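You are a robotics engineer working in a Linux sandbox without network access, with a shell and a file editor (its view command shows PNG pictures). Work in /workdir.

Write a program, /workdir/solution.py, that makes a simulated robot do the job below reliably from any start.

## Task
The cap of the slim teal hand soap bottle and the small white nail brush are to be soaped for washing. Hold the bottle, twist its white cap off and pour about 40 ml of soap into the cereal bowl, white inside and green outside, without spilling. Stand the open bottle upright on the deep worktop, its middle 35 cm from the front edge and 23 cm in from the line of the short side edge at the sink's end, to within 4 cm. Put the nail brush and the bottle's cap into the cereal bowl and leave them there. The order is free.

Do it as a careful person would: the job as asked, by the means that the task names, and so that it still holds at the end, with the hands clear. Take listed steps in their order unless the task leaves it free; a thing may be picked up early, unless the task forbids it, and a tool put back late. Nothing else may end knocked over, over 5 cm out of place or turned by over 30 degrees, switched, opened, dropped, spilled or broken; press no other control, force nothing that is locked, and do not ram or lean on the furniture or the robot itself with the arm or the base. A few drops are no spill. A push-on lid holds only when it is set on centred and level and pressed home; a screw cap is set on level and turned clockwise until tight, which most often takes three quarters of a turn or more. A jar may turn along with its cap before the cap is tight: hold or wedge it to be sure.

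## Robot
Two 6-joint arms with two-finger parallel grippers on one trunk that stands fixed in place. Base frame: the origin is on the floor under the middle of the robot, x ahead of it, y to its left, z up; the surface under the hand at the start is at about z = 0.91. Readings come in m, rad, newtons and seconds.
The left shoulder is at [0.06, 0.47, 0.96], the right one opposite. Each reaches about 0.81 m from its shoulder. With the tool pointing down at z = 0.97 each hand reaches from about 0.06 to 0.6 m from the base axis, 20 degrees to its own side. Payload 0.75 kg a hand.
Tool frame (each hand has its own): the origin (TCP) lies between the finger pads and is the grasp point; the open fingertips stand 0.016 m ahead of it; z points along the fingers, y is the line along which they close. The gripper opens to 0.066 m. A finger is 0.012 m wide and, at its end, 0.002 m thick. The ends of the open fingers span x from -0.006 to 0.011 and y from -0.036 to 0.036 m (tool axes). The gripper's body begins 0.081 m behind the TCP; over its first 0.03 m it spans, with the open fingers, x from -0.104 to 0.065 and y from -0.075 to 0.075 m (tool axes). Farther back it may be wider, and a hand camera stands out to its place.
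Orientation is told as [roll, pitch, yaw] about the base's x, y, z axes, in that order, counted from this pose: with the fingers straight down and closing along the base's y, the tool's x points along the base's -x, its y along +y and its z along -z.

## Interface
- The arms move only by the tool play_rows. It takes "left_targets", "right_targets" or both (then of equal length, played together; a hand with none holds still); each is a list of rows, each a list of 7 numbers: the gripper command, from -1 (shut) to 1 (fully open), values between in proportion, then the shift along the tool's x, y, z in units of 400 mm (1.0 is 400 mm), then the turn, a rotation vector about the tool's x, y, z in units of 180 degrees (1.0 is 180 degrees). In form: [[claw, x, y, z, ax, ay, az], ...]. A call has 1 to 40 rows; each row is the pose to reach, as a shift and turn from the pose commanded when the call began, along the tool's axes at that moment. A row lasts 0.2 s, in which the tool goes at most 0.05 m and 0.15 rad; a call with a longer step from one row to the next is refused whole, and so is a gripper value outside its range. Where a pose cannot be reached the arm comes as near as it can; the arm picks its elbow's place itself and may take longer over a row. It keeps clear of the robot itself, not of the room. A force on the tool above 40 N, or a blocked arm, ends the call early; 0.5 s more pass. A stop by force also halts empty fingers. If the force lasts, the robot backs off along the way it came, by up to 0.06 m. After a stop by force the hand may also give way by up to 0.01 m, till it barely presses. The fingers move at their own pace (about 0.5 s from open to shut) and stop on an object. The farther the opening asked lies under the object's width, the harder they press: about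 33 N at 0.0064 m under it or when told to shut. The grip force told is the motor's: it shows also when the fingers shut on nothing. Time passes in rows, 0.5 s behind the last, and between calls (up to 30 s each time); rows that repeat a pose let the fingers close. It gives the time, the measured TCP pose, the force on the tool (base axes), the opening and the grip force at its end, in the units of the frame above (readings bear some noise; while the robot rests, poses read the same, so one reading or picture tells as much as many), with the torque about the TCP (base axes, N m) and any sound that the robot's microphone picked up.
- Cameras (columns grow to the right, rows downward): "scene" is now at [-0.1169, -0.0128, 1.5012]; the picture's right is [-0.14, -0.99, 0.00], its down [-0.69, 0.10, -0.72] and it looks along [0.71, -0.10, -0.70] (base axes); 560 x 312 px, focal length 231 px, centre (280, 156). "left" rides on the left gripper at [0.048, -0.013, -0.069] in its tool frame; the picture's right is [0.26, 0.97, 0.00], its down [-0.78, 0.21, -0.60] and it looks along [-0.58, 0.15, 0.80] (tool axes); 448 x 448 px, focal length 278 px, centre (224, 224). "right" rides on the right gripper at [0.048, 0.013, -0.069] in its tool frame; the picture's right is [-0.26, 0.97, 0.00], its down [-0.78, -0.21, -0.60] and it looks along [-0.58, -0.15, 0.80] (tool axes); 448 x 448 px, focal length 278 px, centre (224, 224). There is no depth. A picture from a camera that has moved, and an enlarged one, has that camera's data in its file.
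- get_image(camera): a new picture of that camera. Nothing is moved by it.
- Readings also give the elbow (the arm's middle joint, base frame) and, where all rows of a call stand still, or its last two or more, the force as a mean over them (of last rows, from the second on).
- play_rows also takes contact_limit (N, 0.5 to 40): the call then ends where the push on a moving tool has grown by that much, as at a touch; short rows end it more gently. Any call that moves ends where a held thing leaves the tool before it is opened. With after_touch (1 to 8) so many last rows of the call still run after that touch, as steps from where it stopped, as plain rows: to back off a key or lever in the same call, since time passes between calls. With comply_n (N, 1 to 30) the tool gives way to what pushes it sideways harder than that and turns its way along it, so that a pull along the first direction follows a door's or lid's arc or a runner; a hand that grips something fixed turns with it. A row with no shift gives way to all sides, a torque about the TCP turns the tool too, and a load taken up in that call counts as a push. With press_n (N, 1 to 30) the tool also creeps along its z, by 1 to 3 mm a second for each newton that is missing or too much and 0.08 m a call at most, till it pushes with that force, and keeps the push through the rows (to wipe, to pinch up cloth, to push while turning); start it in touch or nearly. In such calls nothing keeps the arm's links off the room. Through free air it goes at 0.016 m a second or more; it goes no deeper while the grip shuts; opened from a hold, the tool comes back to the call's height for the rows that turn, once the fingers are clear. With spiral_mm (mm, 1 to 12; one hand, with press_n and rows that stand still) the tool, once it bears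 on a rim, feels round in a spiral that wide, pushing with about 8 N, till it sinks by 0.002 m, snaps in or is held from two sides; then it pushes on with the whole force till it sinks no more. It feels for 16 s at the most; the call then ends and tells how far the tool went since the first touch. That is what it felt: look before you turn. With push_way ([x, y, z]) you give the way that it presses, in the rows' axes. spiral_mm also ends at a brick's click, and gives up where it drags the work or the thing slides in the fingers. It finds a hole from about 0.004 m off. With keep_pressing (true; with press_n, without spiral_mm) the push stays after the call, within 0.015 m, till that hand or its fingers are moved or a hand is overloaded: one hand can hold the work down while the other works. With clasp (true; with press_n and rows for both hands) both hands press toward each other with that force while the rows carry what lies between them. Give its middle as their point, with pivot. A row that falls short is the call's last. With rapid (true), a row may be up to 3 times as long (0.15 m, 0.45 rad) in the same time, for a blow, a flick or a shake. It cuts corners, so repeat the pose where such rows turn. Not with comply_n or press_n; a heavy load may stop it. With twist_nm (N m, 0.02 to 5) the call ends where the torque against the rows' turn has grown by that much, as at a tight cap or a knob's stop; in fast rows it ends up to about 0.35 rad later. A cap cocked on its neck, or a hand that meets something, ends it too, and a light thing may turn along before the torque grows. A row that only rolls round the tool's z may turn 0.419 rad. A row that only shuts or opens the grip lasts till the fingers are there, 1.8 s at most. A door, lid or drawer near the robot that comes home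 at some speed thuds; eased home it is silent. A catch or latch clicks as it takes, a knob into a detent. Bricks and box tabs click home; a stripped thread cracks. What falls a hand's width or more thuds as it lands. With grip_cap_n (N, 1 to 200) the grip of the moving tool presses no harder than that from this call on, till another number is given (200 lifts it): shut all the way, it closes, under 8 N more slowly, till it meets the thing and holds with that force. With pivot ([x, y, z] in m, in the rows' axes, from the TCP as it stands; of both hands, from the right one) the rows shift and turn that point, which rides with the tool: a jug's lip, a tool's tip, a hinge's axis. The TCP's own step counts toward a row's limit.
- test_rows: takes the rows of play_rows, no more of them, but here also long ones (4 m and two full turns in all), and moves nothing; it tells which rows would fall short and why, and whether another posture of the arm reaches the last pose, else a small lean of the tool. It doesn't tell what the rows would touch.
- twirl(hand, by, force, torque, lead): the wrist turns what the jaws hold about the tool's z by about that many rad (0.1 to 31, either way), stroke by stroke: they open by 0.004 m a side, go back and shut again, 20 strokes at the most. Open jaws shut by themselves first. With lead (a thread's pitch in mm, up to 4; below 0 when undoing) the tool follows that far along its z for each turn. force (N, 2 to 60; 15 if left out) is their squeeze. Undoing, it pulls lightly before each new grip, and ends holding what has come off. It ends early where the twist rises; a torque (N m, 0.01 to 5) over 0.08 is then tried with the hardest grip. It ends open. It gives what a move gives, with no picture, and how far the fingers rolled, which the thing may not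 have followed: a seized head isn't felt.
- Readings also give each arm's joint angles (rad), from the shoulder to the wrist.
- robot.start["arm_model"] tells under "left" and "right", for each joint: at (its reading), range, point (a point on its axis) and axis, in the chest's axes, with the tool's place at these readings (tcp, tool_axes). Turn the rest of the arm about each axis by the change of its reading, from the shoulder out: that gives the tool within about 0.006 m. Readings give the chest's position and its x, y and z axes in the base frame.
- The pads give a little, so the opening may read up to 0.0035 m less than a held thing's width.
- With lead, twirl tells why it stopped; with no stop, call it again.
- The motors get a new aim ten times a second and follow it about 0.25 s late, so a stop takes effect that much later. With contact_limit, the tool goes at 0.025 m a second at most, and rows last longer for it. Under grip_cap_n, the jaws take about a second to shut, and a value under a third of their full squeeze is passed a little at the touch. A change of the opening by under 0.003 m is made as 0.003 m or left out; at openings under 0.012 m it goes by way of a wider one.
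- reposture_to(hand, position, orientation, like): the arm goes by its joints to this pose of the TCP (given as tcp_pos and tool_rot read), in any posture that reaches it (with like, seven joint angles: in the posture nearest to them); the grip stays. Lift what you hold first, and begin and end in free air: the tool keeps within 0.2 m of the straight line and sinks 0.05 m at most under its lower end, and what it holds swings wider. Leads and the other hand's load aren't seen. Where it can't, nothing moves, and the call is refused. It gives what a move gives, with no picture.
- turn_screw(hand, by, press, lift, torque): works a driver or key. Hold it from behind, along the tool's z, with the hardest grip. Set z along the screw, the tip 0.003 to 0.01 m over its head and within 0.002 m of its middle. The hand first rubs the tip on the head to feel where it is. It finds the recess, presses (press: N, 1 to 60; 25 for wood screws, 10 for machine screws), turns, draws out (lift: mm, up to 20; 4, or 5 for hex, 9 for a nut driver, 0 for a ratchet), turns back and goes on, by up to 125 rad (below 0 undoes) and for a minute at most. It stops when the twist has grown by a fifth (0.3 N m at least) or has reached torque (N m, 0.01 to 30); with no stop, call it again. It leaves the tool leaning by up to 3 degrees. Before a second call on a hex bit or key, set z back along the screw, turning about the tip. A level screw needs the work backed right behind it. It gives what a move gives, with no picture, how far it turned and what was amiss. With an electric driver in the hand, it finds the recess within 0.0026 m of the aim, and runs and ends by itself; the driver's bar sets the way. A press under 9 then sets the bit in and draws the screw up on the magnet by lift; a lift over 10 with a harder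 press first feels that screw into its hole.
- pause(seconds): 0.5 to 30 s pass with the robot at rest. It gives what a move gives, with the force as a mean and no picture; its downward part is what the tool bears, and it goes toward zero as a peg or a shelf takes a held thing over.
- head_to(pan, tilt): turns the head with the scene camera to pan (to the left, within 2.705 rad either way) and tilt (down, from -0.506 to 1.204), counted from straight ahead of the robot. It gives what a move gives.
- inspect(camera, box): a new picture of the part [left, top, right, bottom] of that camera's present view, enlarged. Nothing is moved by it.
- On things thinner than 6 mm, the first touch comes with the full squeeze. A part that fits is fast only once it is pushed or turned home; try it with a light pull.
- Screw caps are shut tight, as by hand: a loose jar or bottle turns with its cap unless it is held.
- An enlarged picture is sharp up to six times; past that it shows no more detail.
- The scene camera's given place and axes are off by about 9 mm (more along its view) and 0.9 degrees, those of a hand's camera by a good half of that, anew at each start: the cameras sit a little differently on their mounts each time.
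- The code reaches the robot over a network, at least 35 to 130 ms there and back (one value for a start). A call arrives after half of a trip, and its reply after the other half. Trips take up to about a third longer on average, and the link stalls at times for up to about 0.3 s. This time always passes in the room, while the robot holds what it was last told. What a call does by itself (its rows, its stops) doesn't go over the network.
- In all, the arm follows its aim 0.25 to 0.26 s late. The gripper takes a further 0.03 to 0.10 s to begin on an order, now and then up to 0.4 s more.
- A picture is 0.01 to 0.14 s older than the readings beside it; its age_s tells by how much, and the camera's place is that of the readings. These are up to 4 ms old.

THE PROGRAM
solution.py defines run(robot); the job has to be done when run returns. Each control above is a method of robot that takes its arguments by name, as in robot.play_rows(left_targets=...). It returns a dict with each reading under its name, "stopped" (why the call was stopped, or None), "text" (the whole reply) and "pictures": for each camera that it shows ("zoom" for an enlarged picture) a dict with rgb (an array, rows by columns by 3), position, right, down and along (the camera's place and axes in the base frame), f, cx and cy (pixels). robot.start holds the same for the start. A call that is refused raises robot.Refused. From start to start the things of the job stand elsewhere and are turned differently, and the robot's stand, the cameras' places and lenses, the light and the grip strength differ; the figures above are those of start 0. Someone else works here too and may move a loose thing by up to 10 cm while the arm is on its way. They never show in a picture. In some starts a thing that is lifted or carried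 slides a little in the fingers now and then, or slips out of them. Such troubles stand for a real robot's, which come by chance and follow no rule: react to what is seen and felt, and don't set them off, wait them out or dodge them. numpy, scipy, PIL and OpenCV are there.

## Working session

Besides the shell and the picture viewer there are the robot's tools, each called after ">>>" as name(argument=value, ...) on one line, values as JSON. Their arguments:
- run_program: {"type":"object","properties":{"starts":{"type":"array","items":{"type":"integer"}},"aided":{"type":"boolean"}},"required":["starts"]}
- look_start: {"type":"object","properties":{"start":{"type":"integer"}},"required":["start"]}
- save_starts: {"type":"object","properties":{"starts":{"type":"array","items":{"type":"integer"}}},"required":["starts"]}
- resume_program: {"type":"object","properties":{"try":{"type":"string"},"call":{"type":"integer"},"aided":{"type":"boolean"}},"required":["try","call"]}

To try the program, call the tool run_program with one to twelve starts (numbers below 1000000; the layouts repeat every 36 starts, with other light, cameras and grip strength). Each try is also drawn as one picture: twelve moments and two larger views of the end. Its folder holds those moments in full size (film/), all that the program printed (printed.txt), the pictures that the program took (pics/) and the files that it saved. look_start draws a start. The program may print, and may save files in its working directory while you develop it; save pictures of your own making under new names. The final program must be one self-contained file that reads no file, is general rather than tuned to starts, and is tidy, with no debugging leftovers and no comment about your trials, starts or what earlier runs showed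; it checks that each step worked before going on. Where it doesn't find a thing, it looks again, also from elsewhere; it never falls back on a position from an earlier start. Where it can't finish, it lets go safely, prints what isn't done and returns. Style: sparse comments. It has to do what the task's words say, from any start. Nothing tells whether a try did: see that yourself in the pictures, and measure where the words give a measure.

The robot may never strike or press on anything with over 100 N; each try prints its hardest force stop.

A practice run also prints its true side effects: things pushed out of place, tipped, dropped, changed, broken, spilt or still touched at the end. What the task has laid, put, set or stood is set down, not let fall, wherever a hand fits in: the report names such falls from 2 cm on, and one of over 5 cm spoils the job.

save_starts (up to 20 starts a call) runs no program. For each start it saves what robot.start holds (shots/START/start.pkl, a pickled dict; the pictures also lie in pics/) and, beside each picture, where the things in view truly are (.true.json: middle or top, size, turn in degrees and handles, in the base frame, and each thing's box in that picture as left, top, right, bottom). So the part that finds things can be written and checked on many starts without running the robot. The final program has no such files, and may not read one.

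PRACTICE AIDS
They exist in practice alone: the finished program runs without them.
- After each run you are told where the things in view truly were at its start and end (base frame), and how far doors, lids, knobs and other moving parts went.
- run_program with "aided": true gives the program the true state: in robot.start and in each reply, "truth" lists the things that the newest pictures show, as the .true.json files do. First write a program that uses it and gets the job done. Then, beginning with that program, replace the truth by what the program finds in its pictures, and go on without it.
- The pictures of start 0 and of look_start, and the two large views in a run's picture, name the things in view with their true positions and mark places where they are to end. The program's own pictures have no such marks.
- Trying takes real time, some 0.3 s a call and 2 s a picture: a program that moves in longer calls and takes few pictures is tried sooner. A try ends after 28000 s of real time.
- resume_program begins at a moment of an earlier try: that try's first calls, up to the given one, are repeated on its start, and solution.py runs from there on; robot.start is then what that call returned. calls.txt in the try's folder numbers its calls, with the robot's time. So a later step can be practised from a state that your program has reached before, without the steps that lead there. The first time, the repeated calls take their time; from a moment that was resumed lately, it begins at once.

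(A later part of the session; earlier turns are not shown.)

>>> run_program(starts=[156,157,158,159,160,161,162,163,164,165,166,167], aided=false)

```text
start 156: the program ran to its end; ended at 342 s after 278 calls; force stops 0; side effects: none; picture: runs/042_start156/film.png
truly, at the start (base frame, m): hand soap bottle middle [0.58, 0.022, 0.991], turned -59.0 degrees; cereal bowl middle [0.429, -0.114, 0.944], turned -39.0 degrees; deep worktop top [0.69, 0.37, 0.91], turned -90.0 degrees; nail brush middle [0.417, 0.167, 0.929], turned -120.0 degrees; lid middle [0.58, 0.022, 1.068], turned -59.0 degrees; mug middle [0.42, 0.532, 0.957], turned -90.0 degrees; scrubbing brush middle [0.42, 0.393, 0.952], turned -90.0 degrees; mug middle [0.42, 0.682, 0.957], turned -90.0 degrees; side plate middle [0.663, 0.54, 0.92], turned -90.0 degrees; potato middle [0.635, 0.285, 0.939], turned -70.0 degrees
truly, at the end (base frame, m): hand soap bottle middle [0.651, -0.047, 0.991], turned 61.0 degrees; cereal bowl middle [0.429, -0.114, 0.944], turned -39.0 degrees; deep worktop top [0.69, 0.37, 0.91], turned -90.0 degrees; nail brush middle [0.445, -0.126, 0.948], turned -121.0 degrees; lid middle [0.422, -0.115, 0.925], turned -130.0 degrees; mug middle [0.42, 0.532, 0.957], turned -90.0 degrees; scrubbing brush middle [0.42, 0.393, 0.952], turned -90.0 degrees; mug middle [0.42, 0.682, 0.957], turned -90.0 degrees; potato middle [0.635, 0.285, 0.939], turned -70.0 degrees; side plate middle [0.663, 0.54, 0.92], turned -90.0 degrees
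truly, parts that move: cutlery drawer slides from 0 (shut) to 420 (open) mm: 0 at the start, 0 to 0 on the way, 0 at the end; kettle lid turns from 0 (shut) to 82 (open) degrees: -0 at the start, -0 to -0 on the way, -0 at the end

start 157: the program ran to its end; ended at 422 s after 362 calls; force stops 0; side effects: none; picture: runs/042_start157/film.png
truly, at the start (base frame, m): hand soap bottle middle [0.6, -0.079, 0.991], turned -84.0 degrees; cereal bowl middle [0.429, -0.211, 0.944], turned 31.0 degrees; deep worktop top [0.69, 0.32, 0.91], turned -90.0 degrees; nail brush middle [0.477, 0.035, 0.929], turned 88.0 degrees; lid middle [0.6, -0.079, 1.068], turned -84.0 degrees; mug middle [0.42, 0.482, 0.957], turned -90.0 degrees; scrubbing brush middle [0.42, 0.343, 0.952], turned -90.0 degrees; mug middle [0.42, 0.632, 0.957], turned -90.0 degrees; tumbler middle [0.42, 0.8, 0.956], turned -90.0 degrees; side plate middle [0.663, 0.49, 0.92], turned -90.0 degrees
truly, at the end (base frame, m): hand soap bottle middle [0.636, -0.101, 0.991], turned 167.0 degrees; cereal bowl middle [0.521, -0.235, 0.944], turned 32.0 degrees; deep worktop top [0.69, 0.32, 0.91], turned -90.0 degrees; nail brush middle [0.522, -0.242, 0.952], turned 107.0 degrees; lid middle [0.533, -0.235, 0.926], turned 133.0 degrees; mug middle [0.42, 0.482, 0.957], turned -90.0 degrees; scrubbing brush middle [0.42, 0.343, 0.952], turned -90.0 degrees; mug middle [0.42, 0.632, 0.957], turned -90.0 degrees; tumbler middle [0.42, 0.8, 0.956], turned -90.0 degrees; side plate middle [0.663, 0.49, 0.92], turned -90.0 degrees
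truly, parts that move: wide utensil drawer slides from 0 (shut) to 420 (open) mm: 0 at the start, 0 to 0 on the way, 0 at the end; cutlery drawer slides from 0 (shut) to 420 (open) mm: 0 at the start, 0 to 0 on the way, 0 at the end; kettle lid turns from 0 (shut) to 82 (open) degrees: -0 at the start, -0 to -0 on the way, -0 at the end
Trouble in unscrewing the cap: the bowl has been moved
Trouble in unscrewing the cap: the bottle isn't where it was

start 158: the program ran to its end; ended at 352 s after 282 calls; force stops 0; side effects: none; picture: runs/042_start158/film.png
truly, at the start (base frame, m): hand soap bottle middle [0.563, 0.072, 0.991], turned 8.0 degrees; cereal bowl middle [0.372, -0.108, 0.944], turned -83.0 degrees; deep worktop top [0.69, 0.47, 0.91], turned -90.0 degrees; nail brush middle [0.615, 0.127, 0.929], turned 173.0 degrees; lid middle [0.563, 0.072, 1.068], turned 7.0 degrees; scrubbing brush middle [0.42, 0.493, 0.952], turned -90.0 degrees; mug middle [0.42, 0.632, 0.957], turned -90.0 degrees; mug middle [0.42, 0.782, 0.957], turned -90.0 degrees; potato middle [0.635, 0.385, 0.939], turned -70.0 degrees; cucumber end middle [0.625, 0.285, 0.933], turned -90.0 degrees
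truly, at the end (base frame, m): hand soap bottle middle [0.649, 0.05, 0.991], turned -24.0 degrees; cereal bowl middle [0.372, -0.108, 0.944], turned -83.0 degrees; deep worktop top [0.69, 0.47, 0.91], turned -90.0 degrees; nail brush middle [0.378, -0.11, 0.95], turned 134.0 degrees; scrubbing brush middle [0.42, 0.493, 0.952], turned -90.0 degrees; mug middle [0.42, 0.632, 0.957], turned -90.0 degrees; mug middle [0.42, 0.782, 0.957], turned -90.0 degrees; potato middle [0.635, 0.385, 0.939], turned -70.0 degrees; cucumber end middle [0.625, 0.285, 0.933], turned -90.0 degrees; spoon middle [0.655, 0.497, 0.919], turned -10.0 degrees
truly, parts that move: cutlery drawer slides from 0 (shut) to 420 (open) mm: 0 at the start, 0 to 0 on the way, 0 at the end; kettle lid turns from 0 (shut) to 82 (open) degrees: -0 at the start, -0 to -0 on the way, -0 at the end

start 159: the program ran to its end; ended at 334 s after 274 calls; force stops 0; side effects: none; picture: runs/042_start159/film.png
truly, at the start (base frame, m): hand soap bottle middle [0.53, -0.08, 0.991], turned 0.0 degrees; cereal bowl middle [0.457, -0.245, 0.944], turned 143.0 degrees; deep worktop top [0.64, 0.32, 0.91], turned -90.0 degrees; nail brush middle [0.394, -0.028, 0.929], turned 54.0 degrees; lid middle [0.53, -0.08, 1.068], turned 0.0 degrees; mug middle [0.37, 0.482, 0.957], turned -90.0 degrees; scrubbing brush middle [0.37, 0.343, 0.952], turned -90.0 degrees; mug middle [0.37, 0.632, 0.957], turned -90.0 degrees; side plate middle [0.613, 0.49, 0.92], turned -90.0 degrees; tumbler middle [0.37, 0.8, 0.956], turned -90.0 degrees; potato middle [0.585, 0.235, 0.939], turned -70.0 degrees; spoon middle [0.605, 0.347, 0.919], turned -10.0 degrees
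truly, at the end (base frame, m): hand soap bottle middle [0.602, -0.095, 0.991], turned -11.0 degrees; cereal bowl middle [0.457, -0.245, 0.944], turned 143.0 degrees; deep worktop top [0.64, 0.32, 0.91], turned -90.0 degrees; nail brush middle [0.45, -0.233, 0.952], turned 69.0 degrees; lid middle [0.463, -0.245, 0.925], turned -15.0 degrees; mug middle [0.37, 0.482, 0.957], turned -90.0 degrees; scrubbing brush middle [0.37, 0.343, 0.952], turned -90.0 degrees; mug middle [0.37, 0.632, 0.957], turned -90.0 degrees; side plate middle [0.613, 0.49, 0.92], turned -90.0 degrees; tumbler middle [0.37, 0.8, 0.956], turned -90.0 degrees; potato middle [0.585, 0.235, 0.939], turned -70.0 degrees; spoon middle [0.605, 0.347, 0.919], turned -10.0 degrees; wide utensil drawer middle [0.465, 0.568, 0.756], slid to 0.0 (shut 0.0, open 0.42)
truly, parts that move: wide utensil drawer slides from 0 (shut) to 420 (open) mm: 0 at the start, 0 to 0 on the way, 0 at the end; soap pump slides from 0 (shut) to 13 (open) mm: -0 at the start, -0 to -0 on the way, -0 at the end; kettle lid turns from 0 (shut) to 82 (open) degrees: -0 at the start, -0 to -0 on the way, -0 at the end; cutlery drawer slides from 0 (shut) to 420 (open) mm: 0 at the start, 0 to 0 on the way, 0 at the end

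start 160: the program ran to its end; ended at 400 s after 331 calls; force stops 0; side effects: none; picture: runs/042_start160/film.png
truly, at the start (base frame, m): hand soap bottle middle [0.59, -0.04, 0.991], turned -136.0 degrees; cereal bowl middle [0.421, -0.136, 0.944], turned -135.0 degrees; deep worktop top [0.69, 0.37, 0.91], turned -90.0 degrees; nail brush middle [0.375, 0.149, 0.929], turned -167.0 degrees; lid middle [0.59, -0.04, 1.068], turned -136.0 degrees; mug middle [0.42, 0.532, 0.957], turned -90.0 degrees; scrubbing brush middle [0.42, 0.393, 0.952], turned -90.0 degrees; mug middle [0.42, 0.682, 0.957], turned -90.0 degrees; potato middle [0.635, 0.285, 0.939], turned -70.0 degrees; side plate middle [0.663, 0.54, 0.92], turned -90.0 degrees
truly, at the end (base frame, m): hand soap bottle middle [0.659, -0.049, 0.991], turned -122.0 degrees; cereal bowl middle [0.421, -0.136, 0.944], turned -135.0 degrees; deep worktop top [0.69, 0.37, 0.91], turned -90.0 degrees; nail brush middle [0.411, -0.142, 0.944], turned -64.0 degrees; lid middle [0.441, -0.13, 0.925], turned -8.0 degrees; mug middle [0.42, 0.532, 0.957], turned -90.0 degrees; scrubbing brush middle [0.42, 0.393, 0.952], turned -90.0 degrees; mug middle [0.42, 0.682, 0.957], turned -90.0 degrees; side plate middle [0.663, 0.54, 0.92], turned -90.0 degrees; potato middle [0.635, 0.285, 0.939], turned -70.0 degrees; tumbler middle [0.42, 0.85, 0.956], turned -90.0 degrees
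truly, parts that move: cutlery drawer slides from 0 (shut) to 420 (open) mm: 0 at the start, 0 to 0 on the way, 0 at the end; kettle lid turns from 0 (shut) to 82 (open) degrees: -0 at the start, -0 to -0 on the way, -0 at the end; towel drawer slides from 0 (shut) to 420 (open) mm: 0 at the start, 0 to 0 on the way, 0 at the end

start 161: the program ran to its end; ended at 374 s after 305 calls; force stops 0; side effects: none; picture: runs/042_start161/film.png
truly, at the start (base frame, m): hand soap bottle middle [0.559, -0.084, 0.991], turned 173.0 degrees; cereal bowl middle [0.384, -0.129, 0.944], turned 18.0 degrees; deep worktop top [0.64, 0.32, 0.91], turned -90.0 degrees; nail brush middle [0.398, 0.104, 0.929], turned 4.0 degrees; lid middle [0.559, -0.084, 1.068], turned 173.0 degrees; mug middle [0.37, 0.482, 0.957], turned -90.0 degrees; scrubbing brush middle [0.37, 0.343, 0.952], turned -90.0 degrees; mug middle [0.37, 0.632, 0.957], turned -90.0 degrees; side plate middle [0.613, 0.49, 0.92], turned -90.0 degrees; tumbler middle [0.37, 0.8, 0.956], turned -90.0 degrees; potato middle [0.585, 0.235, 0.939], turned -70.0 degrees; spoon middle [0.605, 0.347, 0.919], turned -10.0 degrees
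truly, at the end (base frame, m): hand soap bottle middle [0.605, -0.099, 0.991], turned -99.0 degrees; cereal bowl middle [0.384, -0.129, 0.944], turned 18.0 degrees; deep worktop top [0.64, 0.32, 0.91], turned -90.0 degrees; nail brush middle [0.4, -0.115, 0.947], turned -41.0 degrees; lid middle [0.398, -0.145, 0.925], turned 167.0 degrees; mug middle [0.37, 0.482, 0.957], turned -90.0 degrees; scrubbing brush middle [0.37, 0.343, 0.952], turned -90.0 degrees; mug middle [0.37, 0.632, 0.957], turned -90.0 degrees; side plate middle [0.613, 0.49, 0.92], turned -90.0 degrees; tumbler middle [0.37, 0.8, 0.956], turned -90.0 degrees; potato middle [0.585, 0.235, 0.939], turned -70.0 degrees; spoon middle [0.605, 0.347, 0.919], turned -10.0 degrees; wide utensil drawer middle [0.465, 0.568, 0.756], slid to 0.0 (shut 0.0, open 0.42)
truly, parts that move: wide utensil drawer slides from 0 (shut) to 420 (open) mm: 0 at the start, 0 to 0 on the way, 0 at the end; soap pump slides from 0 (shut) to 13 (open) mm: -0 at the start, -0 to -0 on the way, -0 at the end; kettle lid turns from 0 (shut) to 82 (open) degrees: -0 at the start, -0 to -0 on the way, -0 at the end; cutlery drawer slides from 0 (shut) to 420 (open) mm: 0 at the start, 0 to 0 on the way, 0 at the end; towel drawer slides from 0 (shut) to 420 (open) mm: 0 at the start, 0 to 0 on the way, 0 at the end

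start 162: the program ran to its end; ended at 393 s after 297 calls; force stops 1, the hardest at 40 N; side effects: none; picture: runs/042_start162/film.png
truly, at the start (base frame, m): hand soap bottle middle [0.515, 0.067, 0.991], turned 91.0 degrees; cereal bowl middle [0.412, -0.153, 0.944], turned -102.0 degrees; deep worktop top [0.64, 0.42, 0.91], turned -90.0 degrees; nail brush middle [0.478, 0.175, 0.929], turned 51.0 degrees; lid middle [0.515, 0.067, 1.068], turned 91.0 degrees; scrubbing brush middle [0.37, 0.443, 0.952], turned -90.0 degrees; cucumber end middle [0.575, 0.235, 0.933], turned -90.0 degrees; carrot top middle [0.6, 0.19, 0.933], turned -90.0 degrees
truly, at the end (base frame, m): hand soap bottle middle [0.595, 0.0, 0.991], turned 19.0 degrees; cereal bowl middle [0.412, -0.153, 0.944], turned -102.0 degrees; deep worktop top [0.64, 0.42, 0.91], turned -90.0 degrees; nail brush middle [0.412, -0.153, 0.941], turned 112.0 degrees; scrubbing brush middle [0.37, 0.443, 0.952], turned -90.0 degrees; mug middle [0.37, 0.582, 0.957], turned -90.0 degrees; mug middle [0.37, 0.732, 0.957], turned -90.0 degrees; potato middle [0.585, 0.335, 0.939], turned -70.0 degrees; side plate middle [0.613, 0.59, 0.92], turned -90.0 degrees; spoon middle [0.605, 0.447, 0.919], turned -10.0 degrees; cucumber end middle [0.575, 0.235, 0.933], turned -90.0 degrees; potato middle [0.66, 0.315, 0.939], turned -20.0 degrees; plastic board middle [0.63, 0.26, 0.915], turned -90.0 degrees
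truly, parts that move: cutlery drawer slides from 0 (shut) to 420 (open) mm: 0 at the start, 0 to 0 on the way, 0 at the end; kettle lid turns from 0 (shut) to 82 (open) degrees: -0 at the start, -0 to -0 on the way, -0 at the end; towel drawer slides from 0 (shut) to 420 (open) mm: 0 at the start, 0 to 0 on the way, 0 at the end

start 163: the program ran to its end; ended at 366 s after 284 calls; force stops 0; side effects: none; picture: runs/042_start163/film.png
truly, at the start (base frame, m): hand soap bottle middle [0.532, 0.068, 0.991], turned -37.0 degrees; cereal bowl middle [0.446, -0.144, 0.944], turned -121.0 degrees; deep worktop top [0.64, 0.42, 0.91], turned -90.0 degrees; nail brush middle [0.417, 0.212, 0.929], turned 138.0 degrees; lid middle [0.532, 0.068, 1.068], turned -37.0 degrees; scrubbing brush middle [0.37, 0.443, 0.952], turned -90.0 degrees; cucumber end middle [0.575, 0.235, 0.933], turned -90.0 degrees; carrot top middle [0.6, 0.19, 0.933], turned -90.0 degrees
truly, at the end (base frame, m): hand soap bottle middle [0.601, -0.002, 0.991], turned -20.0 degrees; cereal bowl middle [0.446, -0.144, 0.944], turned -121.0 degrees; deep worktop top [0.64, 0.42, 0.91], turned -90.0 degrees; nail brush middle [0.433, -0.15, 0.945], turned -73.0 degrees; scrubbing brush middle [0.37, 0.443, 0.952], turned -90.0 degrees; mug middle [0.37, 0.582, 0.957], turned -90.0 degrees; mug middle [0.37, 0.732, 0.957], turned -90.0 degrees; potato middle [0.585, 0.335, 0.939], turned -70.0 degrees; side plate middle [0.613, 0.59, 0.92], turned -90.0 degrees; spoon middle [0.605, 0.447, 0.919], turned -10.0 degrees; cucumber end middle [0.575, 0.235, 0.933], turned -90.0 degrees; potato middle [0.66, 0.315, 0.939], turned -20.0 degrees
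truly, parts that move: cutlery drawer slides from 0 (shut) to 420 (open) mm: 0 at the start, 0 to 0 on the way, 0 at the end; kettle lid turns from 0 (shut) to 82 (open) degrees: -0 at the start, -0 to -0 on the way, -0 at the end; towel drawer slides from 0 (shut) to 420 (open) mm: 0 at the start, 0 to 0 on the way, 0 at the end
Trouble in putting the nail brush in the bowl: the nail brush has been moved

start 164: the program ran to its end; ended at 429 s after 344 calls; force stops 0; side effects: none; picture: runs/042_start164/film.png
truly, at the start (base frame, m): hand soap bottle middle [0.553, -0.069, 0.991], turned 42.0 degrees; cereal bowl middle [0.343, -0.162, 0.944], turned 174.0 degrees; deep worktop top [0.64, 0.42, 0.91], turned -90.0 degrees; nail brush middle [0.378, 0.243, 0.929], turned 12.0 degrees; lid middle [0.553, -0.069, 1.068], turned 42.0 degrees; scrubbing brush middle [0.37, 0.443, 0.952], turned -90.0 degrees; mug middle [0.37, 0.582, 0.957], turned -90.0 degrees; mug middle [0.37, 0.732, 0.957], turned -90.0 degrees; potato middle [0.585, 0.335, 0.939], turned -70.0 degrees; side plate middle [0.613, 0.59, 0.92], turned -90.0 degrees; spoon middle [0.605, 0.447, 0.919], turned -10.0 degrees; cucumber end middle [0.575, 0.235, 0.933], turned -90.0 degrees; potato middle [0.66, 0.315, 0.939], turned -20.0 degrees
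truly, at the end (base frame, m): hand soap bottle middle [0.603, 0.002, 0.991], turned 65.0 degrees; cereal bowl middle [0.343, -0.162, 0.944], turned 174.0 degrees; deep worktop top [0.64, 0.42, 0.91], turned -90.0 degrees; nail brush middle [0.351, -0.143, 0.94], turned -20.0 degrees; lid middle [0.356, -0.178, 0.925], turned -68.0 degrees; scrubbing brush middle [0.37, 0.443, 0.952], turned -90.0 degrees; mug middle [0.37, 0.582, 0.957], turned -90.0 degrees; mug middle [0.37, 0.732, 0.957], turned -90.0 degrees; potato middle [0.585, 0.335, 0.939], turned -70.0 degrees; side plate middle [0.613, 0.59, 0.92], turned -90.0 degrees; spoon middle [0.605, 0.447, 0.919], turned -10.0 degrees; cucumber end middle [0.575, 0.235, 0.933], turned -90.0 degrees; potato middle [0.66, 0.315, 0.939], turned -20.0 degrees
truly, parts that move: kettle lid turns from 0 (shut) to 82 (open) degrees: -0 at the start, -0 to -0 on the way, -0 at the end; cutlery drawer slides from 0 (shut) to 420 (open) mm: 0 at the start, 0 to 0 on the way, 0 at the end; towel drawer slides from 0 (shut) to 420 (open) mm: 0 at the start, 0 to 0 on the way, 0 at the end
Trouble in standing the bottle in its place: the bottle has slid in the fingers

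start 165: the program ran to its end; ended at 373 s after 298 calls; force stops 0; side effects: none; picture: runs/042_start165/film.png
truly, at the start (base frame, m): hand soap bottle middle [0.539, 0.174, 0.991], turned -163.0 degrees; cereal bowl middle [0.383, 0.091, 0.944], turned 71.0 degrees; deep worktop top [0.64, 0.62, 0.91], turned -90.0 degrees; nail brush middle [0.495, 0.249, 0.929], turned -145.0 degrees; lid middle [0.539, 0.174, 1.068], turned -163.0 degrees
truly, at the end (base frame, m): hand soap bottle middle [0.593, 0.197, 0.991], turned 136.0 degrees; cereal bowl middle [0.383, 0.091, 0.944], turned 71.0 degrees; deep worktop top [0.64, 0.62, 0.91], turned -90.0 degrees; nail brush middle [0.387, 0.084, 0.942], turned -178.0 degrees; lid middle [0.4, 0.11, 0.929], turned 71.0 degrees; scrubbing brush middle [0.37, 0.643, 0.952], turned -90.0 degrees; cucumber end middle [0.575, 0.435, 0.933], turned -90.0 degrees; potato middle [0.585, 0.535, 0.939], turned -70.0 degrees; carrot top middle [0.6, 0.39, 0.933], turned -90.0 degrees; mug middle [0.37, 0.782, 0.957], turned -90.0 degrees; plastic board middle [0.63, 0.46, 0.915], turned -90.0 degrees; squeezed lime half middle [0.65, 0.425, 0.932], turned -90.0 degrees; potato middle [0.66, 0.515, 0.939], turned -20.0 degrees; spoon middle [0.605, 0.647, 0.919], turned -10.0 degrees
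truly, parts that move: cutlery drawer slides from 0 (shut) to 420 (open) mm: 0 at the start, 0 to 0 on the way, 0 at the end; kettle lid turns from 0 (shut) to 82 (open) degrees: -0 at the start, -0 to -0 on the way, -0 at the end

start 166: the program ran to its end; ended at 319 s after 261 calls; force stops 0; side effects: none; picture: runs/042_start166/film.png
truly, at the start (base frame, m): hand soap bottle middle [0.517, -0.078, 0.991], turned -94.0 degrees; cereal bowl middle [0.363, -0.198, 0.944], turned 20.0 degrees; deep worktop top [0.64, 0.32, 0.91], turned -90.0 degrees; nail brush middle [0.414, 0.055, 0.929], turned 58.0 degrees; lid middle [0.517, -0.078, 1.068], turned -94.0 degrees; mug middle [0.37, 0.482, 0.957], turned -90.0 degrees; scrubbing brush middle [0.37, 0.343, 0.952], turned -90.0 degrees; mug middle [0.37, 0.632, 0.957], turned -90.0 degrees; side plate middle [0.613, 0.49, 0.92], turned -90.0 degrees; tumbler middle [0.37, 0.8, 0.956], turned -90.0 degrees; potato middle [0.585, 0.235, 0.939], turned -70.0 degrees; spoon middle [0.605, 0.347, 0.919], turned -10.0 degrees; wide utensil drawer middle [0.465, 0.568, 0.756], slid to 0.0 (shut 0.0, open 0.42)
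truly, at the end (base frame, m): hand soap bottle middle [0.599, -0.097, 0.991], turned 163.0 degrees; cereal bowl middle [0.363, -0.198, 0.944], turned 19.0 degrees; deep worktop top [0.64, 0.32, 0.91], turned -90.0 degrees; nail brush middle [0.364, -0.198, 0.939], turned -20.0 degrees; lid middle [0.341, -0.222, 0.931], turned 129.0 degrees; mug middle [0.37, 0.482, 0.957], turned -90.0 degrees; scrubbing brush middle [0.37, 0.343, 0.952], turned -90.0 degrees; mug middle [0.37, 0.632, 0.957], turned -90.0 degrees; side plate middle [0.613, 0.49, 0.92], turned -90.0 degrees; tumbler middle [0.37, 0.8, 0.956], turned -90.0 degrees; potato middle [0.585, 0.235, 0.939], turned -70.0 degrees; spoon middle [0.605, 0.347, 0.919], turned -10.0 degrees; wide utensil drawer middle [0.465, 0.568, 0.756], slid to 0.0 (shut 0.0, open 0.42)
truly, parts that move: wide utensil drawer slides from 0 (shut) to 420 (open) mm: 0 at the start, 0 to 0 on the way, 0 at the end; soap pump slides from 0 (shut) to 13 (open) mm: -0 at the start, -0 to -0 on the way, -0 at the end; kettle lid turns from 0 (shut) to 82 (open) degrees: -0 at the start, -0 to -0 on the way, -0 at the end; cutlery drawer slides from 0 (shut) to 420 (open) mm: 0 at the start, 0 to 0 on the way, 0 at the end

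start 167: the program ran to its end; ended at 511 s after 390 calls; force stops 0; side effects: none; picture: runs/042_start167/film.png
truly, at the start (base frame, m): hand soap bottle middle [0.515, 0.11, 0.991], turned -73.0 degrees; cereal bowl middle [0.522, -0.062, 0.944], turned 9.0 degrees; deep worktop top [0.64, 0.52, 0.91], turned -90.0 degrees; nail brush middle [0.366, 0.309, 0.929], turned -1.0 degrees; lid middle [0.515, 0.11, 1.068], turned -73.0 degrees; cucumber end middle [0.575, 0.335, 0.933], turned -90.0 degrees; carrot top middle [0.6, 0.29, 0.933], turned -90.0 degrees; scrubbing brush middle [0.37, 0.543, 0.952], turned -90.0 degrees; potato middle [0.585, 0.435, 0.939], turned -70.0 degrees; squeezed lime half middle [0.65, 0.325, 0.932], turned -90.0 degrees
truly, at the end (base frame, m): hand soap bottle middle [0.615, 0.096, 0.991], turned 165.0 degrees; cereal bowl middle [0.522, -0.062, 0.944], turned 9.0 degrees; deep worktop top [0.64, 0.52, 0.91], turned -90.0 degrees; nail brush middle [0.508, -0.055, 0.937], turned 64.0 degrees; lid middle [0.531, -0.08, 0.925], turned 31.0 degrees; scrubbing brush middle [0.37, 0.543, 0.952], turned -90.0 degrees; mug middle [0.37, 0.682, 0.957], turned -90.0 degrees; potato middle [0.585, 0.435, 0.939], turned -70.0 degrees; cucumber end middle [0.575, 0.335, 0.933], turned -90.0 degrees; carrot top middle [0.6, 0.29, 0.933], turned -90.0 degrees; spoon middle [0.605, 0.547, 0.919], turned -10.0 degrees; plastic board middle [0.63, 0.36, 0.915], turned -90.0 degrees; potato middle [0.66, 0.415, 0.939], turned -20.0 degrees; mug middle [0.37, 0.832, 0.957], turned -90.0 degrees; squeezed lime half middle [0.65, 0.325, 0.932], turned -90.0 degrees; side plate middle [0.613, 0.69, 0.92], turned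 -90.0 degrees
truly, parts that move: cutlery drawer slides from 0 (shut) to 420 (open) mm: 0 at the start, 0 to 0 on the way, 0 at the end; kettle lid turns from 0 (shut) to 82 (open) degrees: -0 at the start, -0 to -0 on the way, -0 at the end; towel drawer slides from 0 (shut) to 420 (open) mm: 0 at the start, 0 to 0 on the way, 0 at the end
Trouble in unscrewing the cap: the bottle has slid in the fingers
Trouble in pouring the soap: the bottle has slid in the fingers
```

```bash
cd /workdir && cmp solution.py old/final042.py && echo same && ls && python3 ml.py 042; python3 fin.py 042; cat fin.py; cat mm.py
```

```text
same
__pycache__
br.pkl
build.sh
cal9.pkl
capt.py
dev.py
e10.py
e2.py
e3.py
e4.py
e5.py
e6.py
e7.py
e8.py
e9.py
ed.py
exp1.py
fin.py
hb.pkl
held22.pkl
lay.py
layouts.pkl
lg.py
lst.py
lst2.py
lv.py
ml.py
ml2.py
mm.py
mont.py
off.pkl
old
pics
runs
sc.pkl
shots
sim.py
sim0.txt
sim01.txt
sim01_old.txt
sim1.txt
sim100.txt
sim2.txt
solution.py
src
start0
t1.py
t10.py
t11.py
t12.py
t13.py
t14.py
t15.py
t16.py
t17.py
t18.py
t19.py
t2.py
t20.py
t21.py
t22.py
t23.py
t24.py
t25.py
t26.py
t27.py
t28.py
t29.py
t3.py
t30.py
t31.py
t32.py
t33.py
t34.py
t35.py
t36.py
t37.py
t38.py
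t39.py
t4.py
t40.py
t41.py
t42.py
t43.py
t44.py
t45.py
t46.py
t47.py
t48.py
t49.py
t5.py
t50.py
t51.py
t52.py
t53.py
t54.py
t55.py
t56.py
t57.py
t58.py
t59.py
t6.py
t60.py
t7.py
t8.py
t9.py
v
y_inject.py
156 31.8(1.0) 49.0(1.0) 44.7(1.0)
157 42.3(0.8) 47.1(0.8) 46.7(0.8)
158 34.7(0.9) 40.2(0.9) 42.7(1.0)
159 27.7(1.0) 44.6(1.0) 41.8(1.0)
160 31.4(0.9) 37.7(0.9) 45.8(1.0)
161 33.8(0.9) 50.1(0.9) 45.0(0.9)
162 31.0(0.9) 45.0(0.9) 41.5(1.0)
163 39.4(0.9) 44.2(1.0) 45.4(1.0)
164 38.7(1.0) 45.6(1.0) 42.6(1.0)
165 28.3(0.9) 45.3(0.9) 41.3(0.9)
166 29.7(1.0) 46.8(1.0) 42.3(1.0)
167 33.4(0.9) 47.6(0.9) 45.0(0.8)
"""End pictures of the bowl and ml from the gauge pictures, for runs of the final build."""
import sys,glob,json,re,os
from PIL import Image, ImageDraw
import numpy as np
ims=[]
for run in sorted(glob.glob('runs/%s_*'%sys.argv[1])):
    hand=sorted(glob.glob(run+'/pics/*_right.png')+glob.glob(run+'/pics/*_left.png'))[-1]
    n=int(os.path.basename(hand)[:3])
    zs=[z for z in sorted(glob.glob(run+'/pics/*_zoom.png')) if int(os.path.basename(z)[:3])>n]
    def teal(z):
        a=np.asarray(Image.open(z).convert('RGB')).astype(int); h,w,_=a.shape; a=a[h//3:2*h//3,w//3:2*w//3]
        return ((a.min(2)>120)).mean()
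    z=max(zs,key=teal); a=Image.open(z).convert('RGB'); w,h=a.size; s=min(w,h)*.3
    pair=Image.new('RGB',(420,210)); pair.paste(Image.open(hand).convert('RGB').resize((210,210)),(0,0)); pair.paste(a.crop((w/2-s,h/2-s,w/2+s,h/2+s)).resize((210,210)),(210,0))
    ImageDraw.Draw(pair).text((3,3),run[-3:],fill=(255,0,0)); ims.append(pair)
S=Image.new('RGB',(1260,210*((len(ims)+2)//3)))
for k,i in enumerate(ims): S.paste(i,(k%3*420,k//3*210))
S.save('v/a.png')
import sys,glob
from PIL import Image, ImageDraw
run=sys.argv[1]; ims=[]
for n in sys.argv[2].split(','):
    p=glob.glob('runs/%s/pics/%03d_*.png'%(run,int(n)))[0]; a=Image.open(p).convert('RGB'); w,h=a.size
    if w>h: a=a.crop(((w-h)//2,0,(w+h)//2,h))
    a=a.resize((320,320)); ImageDraw.Draw(a).text((3,3),n,fill=(255,0,0)); ims.append(a)
S=Image.new('RGB',(1280,320*((len(ims)+3)//4)))
for k,i in enumerate(ims): S.paste(i,(k%4*320,k//4*320))
S.save('v/a.png')
```

View /workdir/v/a.png

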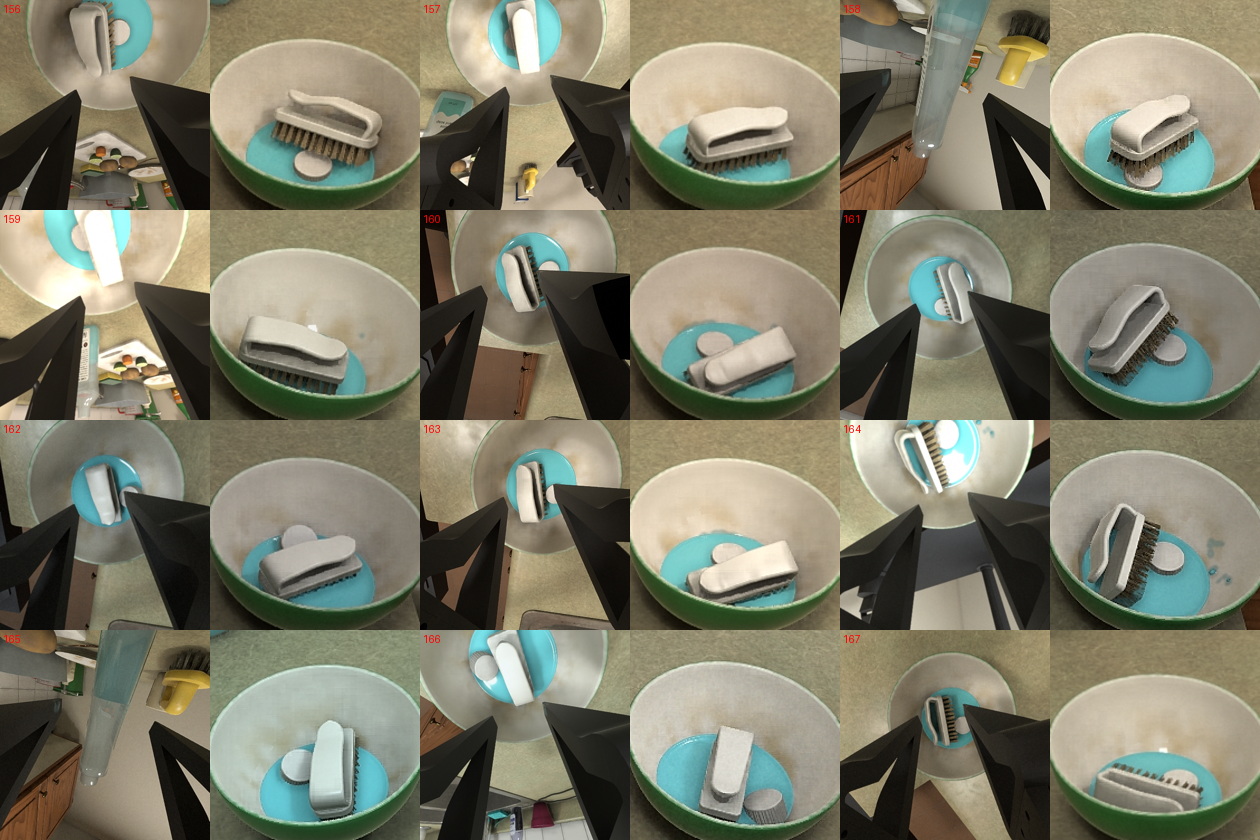

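```bash
cd /workdir && ls runs | grep ^042; ls runs/042_*162*; grep -n -i -B3 -A3 "stop" runs/042_*162*/calls.txt | head -80; cat runs/042_*162*/printed.txt; cat ml.py
```

```text
042_start156
042_start157
042_start158
042_start159
042_start160
042_start161
042_start162
042_start163
042_start164
042_start165
042_start166
042_start167
calls.txt
film
film.png
pics
printed.txt
solution.py
"""ml from the last gauge picture of each run, and from the first clear look at the bowl afterwards."""
import sys,glob,json,os
from PIL import Image
exec(open('/workdir/old/final038.py').read())
def load(p):
    d=json.load(open(p[:-3]+'json')); d['rgb']=np.asarray(Image.open(p).convert('RGB')); return View(d)
ims=[]
for run in sorted(glob.glob('runs/%s_*'%sys.argv[1])):
    calls=[l.split() for l in open(run+'/calls.txt') if l.split() and l.split()[0].isdigit()]
    tint=worktop_tint(load([p for p in sorted(glob.glob(run+'/pics/*_scene.png'))][-1]))
    nz=[]; k=0; last=None
    for i,c in enumerate(calls):
        if c[3]=='inspect':
            if calls[i-1][3]=='pause' and calls[i+1][3]=='play_rows' and calls[min(i+2,len(calls)-1)][3]=='pause': last=k
            k+=1
    zs=sorted(glob.glob(run+'/pics/*_zoom.png')); assert len(zs)==k,(len(zs),k)
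    if last is None: print(run,'no gauge'); continue
    out=[]
    for z in zs[last-2:last+1]:
        v=load(z); v.close=False; v.grade(tint)
        c=v.on_level(v.size/2,TABLE+.04); P,s=fit_rim(v,fit_rim(v,Pose([c[0],c[1],TABLE]))[0])
        out.append('%s(%.1f)'%(soap_in_bowl(v,P,np.zeros(v.rgb.shape[:2],bool)),s))
    print(run[-3:],' '.join(o[:4]+o[o.index('('):] for o in out))
    ims.append(cv2.resize(np.uint8(v.rgb),(320,178)))
while len(ims)%4: ims.append(ims[0]*0)
Image.fromarray(np.vstack([np.hstack(ims[i:i+4]) for i in range(0,len(ims),4)])).save('v/a.png')
```

```bash
cd /workdir && cat runs/042_start162/calls.txt | cut -c1-200; ls runs/042_start162/film runs/042_start162/pics | head -150
```

```text
1 0.8 s reposture_to
2 1.6 s reposture_to
3 3.6 s reposture_to
4 5.7 s reposture_to
5 6.9 s head_to
6 7.0 s get_image
7 7.3 s inspect
8 7.5 s inspect
9 7.7 s inspect
10 7.9 s inspect
11 8.0 s inspect
12 9.0 s inspect
13 9.2 s inspect
14 9.6 s inspect
15 9.8 s inspect
16 9.9 s get_image
17 12.8 s play_rows
18 12.9 s get_image
19 16.6 s play_rows
20 16.7 s get_image
21 18.6 s play_rows
22 19.8 s reposture_to
23 21.8 s play_rows
24 21.9 s get_image
25 24.7 s play_rows
26 24.8 s get_image
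27 26.8 s play_rows
28 28.1 s reposture_to
29 31.3 s play_rows
30 31.4 s get_image
31 34.2 s play_rows
32 34.3 s get_image
33 38.0 s play_rows
34 38.0 s get_image
35 39.9 s play_rows
36 41.1 s reposture_to
37 43.1 s play_rows
38 43.2 s get_image
39 46.1 s play_rows
40 46.2 s get_image
41 48.4 s play_rows
42 49.6 s reposture_to
43 52.6 s play_rows
44 57.4 s play_rows
45 57.5 s get_image
46 61.9 s play_rows
47 64.5 s play_rows
48 64.7 s get_image
49 67.3 s play_rows
50 67.4 s inspect
51 67.6 s inspect
52 67.7 s inspect
53 67.9 s inspect
54 68.0 s inspect
55 72.2 s play_rows
56 72.3 s get_image
57 73.4 s play_rows
58 74.4 s play_rows
59 74.5 s inspect
60 76.1 s play_rows
61 76.2 s inspect
62 76.3 s inspect
63 77.8 s play_rows
64 78.6 s play_rows
65 78.7 s inspect
66 78.8 s inspect
67 79.0 s inspect
68 80.9 s play_rows
69 81.7 s play_rows
70 81.8 s inspect
71 82.0 s inspect
72 82.1 s inspect
73 83.9 s play_rows
74 84.7 s play_rows
75 86.4 s play_rows
76 88.0 s play_rows
77 92.6 s play_rows
78 93.4 s play_rows
79 94.2 s play_rows
80 94.3 s inspect
81 95.6 s play_rows
82 100.2 s play_rows
83 101.0 s play_rows
84 101.8 s play_rows
85 102.7 s play_rows
86 102.8 s get_image
87 104.7 s play_rows
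88 104.8 s get_image
89 106.1 s play_rows
90 108.0 s play_rows
91 109.2 s play_rows
92 112.6 s play_rows
93 113.7 s play_rows
94 116.7 s play_rows
95 117.5 s play_rows
96 119.3 s play_rows
97 122.8 s play_rows
98 124.0 s play_rows
99 127.0 s play_rows
100 128.0 s play_rows
101 129.2 s play_rows
102 132.6 s play_rows
103 134.1 s play_rows
104 135.3 s play_rows
105 135.4 s inspect
106 135.5 s inspect
107 138.6 s play_rows
108 138.7 s inspect
109 142.3 s play_rows
110 143.5 s reposture_to
111 146.5 s play_rows
112 146.6 s inspect
113 146.7 s inspect
114 149.5 s play_rows
115 149.6 s inspect
116 151.0 s play_rows
117 153.8 s play_rows
118 153.9 s inspect
119 156.8 s play_rows
120 156.9 s inspect
121 159.7 s play_rows
122 159.8 s inspect
123 162.7 s play_rows
124 162.8 s inspect
125 165.6 s play_rows
126 165.7 s inspect
127 168.8 s play_rows
128 168.9 s inspect
129 171.7 s play_rows
130 171.8 s inspect
131 174.6 s play_rows
132 174.7 s inspect
133 177.6 s play_rows
134 177.7 s inspect
135 180.5 s play_rows
136 180.6 s inspect
137 183.4 s play_rows
138 183.5 s inspect
139 186.3 s play_rows
140 186.5 s inspect
141 189.3 s play_rows
142 189.4 s inspect
143 192.2 s play_rows
144 192.3 s inspect
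145 195.2 s play_rows
146 195.3 s inspect
147 198.1 s play_rows
148 198.2 s inspect
149 199.4 s play_rows
150 202.0 s pause
151 202.1 s inspect
152 206.2 s play_rows
153 208.3 s pause
154 208.4 s inspect
155 208.5 s inspect
156 212.3 s play_rows
157 213.5 s reposture_to
158 217.3 s play_rows
159 218.5 s reposture_to
160 222.9 s play_rows
161 223.8 s play_rows
162 224.6 s play_rows
163 224.7 s inspect
164 227.3 s play_rows
165 228.3 s play_rows
166 229.3 s play_rows
167 230.4 s play_rows
168 232.4 s play_rows
169 234.4 s play_rows
170 236.6 s play_rows
171 237.8 s reposture_to
172 241.8 s play_rows
173 241.9 s inspect
174 242.1 s inspect
175 242.2 s inspect
176 242.4 s inspect
177 246.9 s play_rows
178 247.0 s inspect
179 248.0 s play_rows
180 248.9 s play_rows
181 249.7 s play_rows
182 249.8 s inspect
183 251.6 s play_rows
184 252.6 s play_rows
185 253.6 s play_rows
186 254.6 s play_rows
187 255.6 s play_rows
188 256.4 s reposture_to
189 257.6 s play_rows
190 259.4 s play_rows
191 259.5 s inspect
192 264.1 s play_rows
193 265.3 s play_rows
194 270.7 s play_rows
195 271.6 s play_rows
196 271.6 s inspect
197 271.8 s inspect
198 272.1 s get_image
199 272.2 s get_image
200 273.6 s play_rows
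201 274.6 s play_rows
202 275.4 s play_rows
203 276.2 s play_rows
204 276.3 s inspect
205 276.4 s get_image
206 276.6 s inspect
207 276.9 s get_image
208 277.1 s get_image
209 278.5 s play_rows
210 279.3 s play_rows
211 281.1 s play_rows
212 282.3 s play_rows
213 287.5 s play_rows
214 288.3 s play_rows
215 289.1 s play_rows
216 289.9 s play_rows
217 290.0 s get_image
218 292.0 s play_rows
219 292.9 s play_rows
220 294.1 s play_rows
221 295.5 s play_rows
222 297.3 s play_rows
223 297.4 s get_image
224 297.6 s inspect
225 297.7 s inspect
226 297.9 s inspect
227 298.1 s inspect
228 307.8 s play_rows
229 308.8 s play_rows
230 313.6 s play_rows
231 313.7 s inspect
232 315.0 s play_rows
233 315.8 s play_rows
234 315.9 s inspect
235 316.1 s inspect
236 316.2 s inspect
237 316.3 s get_image
238 317.8 s play_rows
239 318.6 s play_rows
240 319.4 s play_rows
241 319.5 s inspect
242 319.6 s inspect
243 319.8 s inspect
244 319.9 s get_image
245 321.4 s play_rows
246 322.2 s play_rows
247 323.0 s play_rows
248 324.2 s play_rows
249 325.4 s play_rows
250 327.5 s play_rows
251 328.3 s play_rows
252 328.4 s inspect
253 329.9 s play_rows
254 330.9 s play_rows
255 331.9 s play_rows
256 332.9 s play_rows
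257 334.1 s play_rows
258 335.9 s play_rows
259 336.0 s inspect
260 342.1 s play_rows
261 342.2 s inspect
262 345.9 s play_rows
263 353.1 s play_rows
264 353.9 s play_rows
265 354.0 s inspect
266 354.1 s inspect
267 354.4 s get_image
268 354.6 s get_image
269 356.0 s play_rows
270 356.8 s play_rows
271 357.6 s play_rows
272 357.7 s inspect
273 357.9 s inspect
274 358.1 s get_image
275 358.2 s get_image
276 359.7 s play_rows
277 360.5 s play_rows
278 361.4 s play_rows
279 362.2 s play_rows
280 363.9 s play_rows
281 365.2 s play_rows
282 373.9 s play_rows
283 379.7 s play_rows
284 380.6 s play_rows
285 380.6 s get_image
286 382.7 s play_rows
287 383.5 s play_rows
288 384.7 s play_rows
289 386.4 s play_rows
290 388.2 s play_rows
291 388.3 s get_image
292 388.4 s inspect
293 388.5 s inspect
294 392.2 s play_rows
295 392.4 s inspect
296 392.5 s inspect
297 392.7 s inspect
runs/042_start162/film:
00_0s.png
01_19s.png
02_38s.png
03_65s.png
04_93s.png
05_113s.png
06_142s.png
07_169s.png
08_212s.png
09_264s.png
10_314s.png
11_393s.png

runs/042_start162/pics:
000_left.json
000_left.png
000_right.json
000_right.png
000_scene.json
000_scene.png
007_scene.json
007_scene.png
008_zoom.json
008_zoom.png
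009_zoom.json
009_zoom.png
010_zoom.json
010_zoom.png
011_zoom.json
011_zoom.png
012_zoom.json
012_zoom.png
013_zoom.json
013_zoom.png
014_zoom.json
014_zoom.png
015_zoom.json
015_zoom.png
016_zoom.json
016_zoom.png
017_left.json
017_left.png
020_left.json
020_left.png
022_left.json
022_left.png
027_left.json
027_left.png
030_left.json
030_left.png
035_right.json
035_right.png
037_right.json
037_right.png
040_right.json
040_right.png
045_right.json
045_right.png
047_right.json
047_right.png
054_left.json
054_left.png
058_right.json
058_right.png
060_zoom.json
060_zoom.png
061_zoom.json
061_zoom.png
062_zoom.json
062_zoom.png
063_zoom.json
063_zoom.png
064_zoom.json
064_zoom.png
067_right.json
067_right.png
070_zoom.json
070_zoom.png
072_zoom.json
072_zoom.png
073_zoom.json
073_zoom.png
077_zoom.json
077_zoom.png
078_zoom.json
078_zoom.png
079_zoom.json
079_zoom.png
082_zoom.json
082_zoom.png
083_zoom.json
083_zoom.png
084_zoom.json
084_zoom.png
094_zoom.json
094_zoom.png
101_left.json
101_left.png
103_left.json
103_left.png
125_zoom.json
125_zoom.png
126_zoom.json
126_zoom.png
128_zoom.json
128_zoom.png
133_zoom.json
133_zoom.png
134_zoom.json
134_zoom.png
136_zoom.json
136_zoom.png
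140_zoom.json
140_zoom.png
142_zoom.json
142_zoom.png
145_zoom.json
145_zoom.png
147_zoom.json
147_zoom.png
149_zoom.json
149_zoom.png
152_zoom.json
152_zoom.png
154_zoom.json
154_zoom.png
156_zoom.json
156_zoom.png
158_zoom.json
158_zoom.png
161_zoom.json
161_zoom.png
163_zoom.json
163_zoom.png
165_zoom.json
165_zoom.png
168_zoom.json
168_zoom.png
170_zoom.json
170_zoom.png
172_zoom.json
172_zoom.png
174_zoom.json
174_zoom.png
178_zoom.json
178_zoom.png
181_zoom.json
181_zoom.png
182_zoom.json
```

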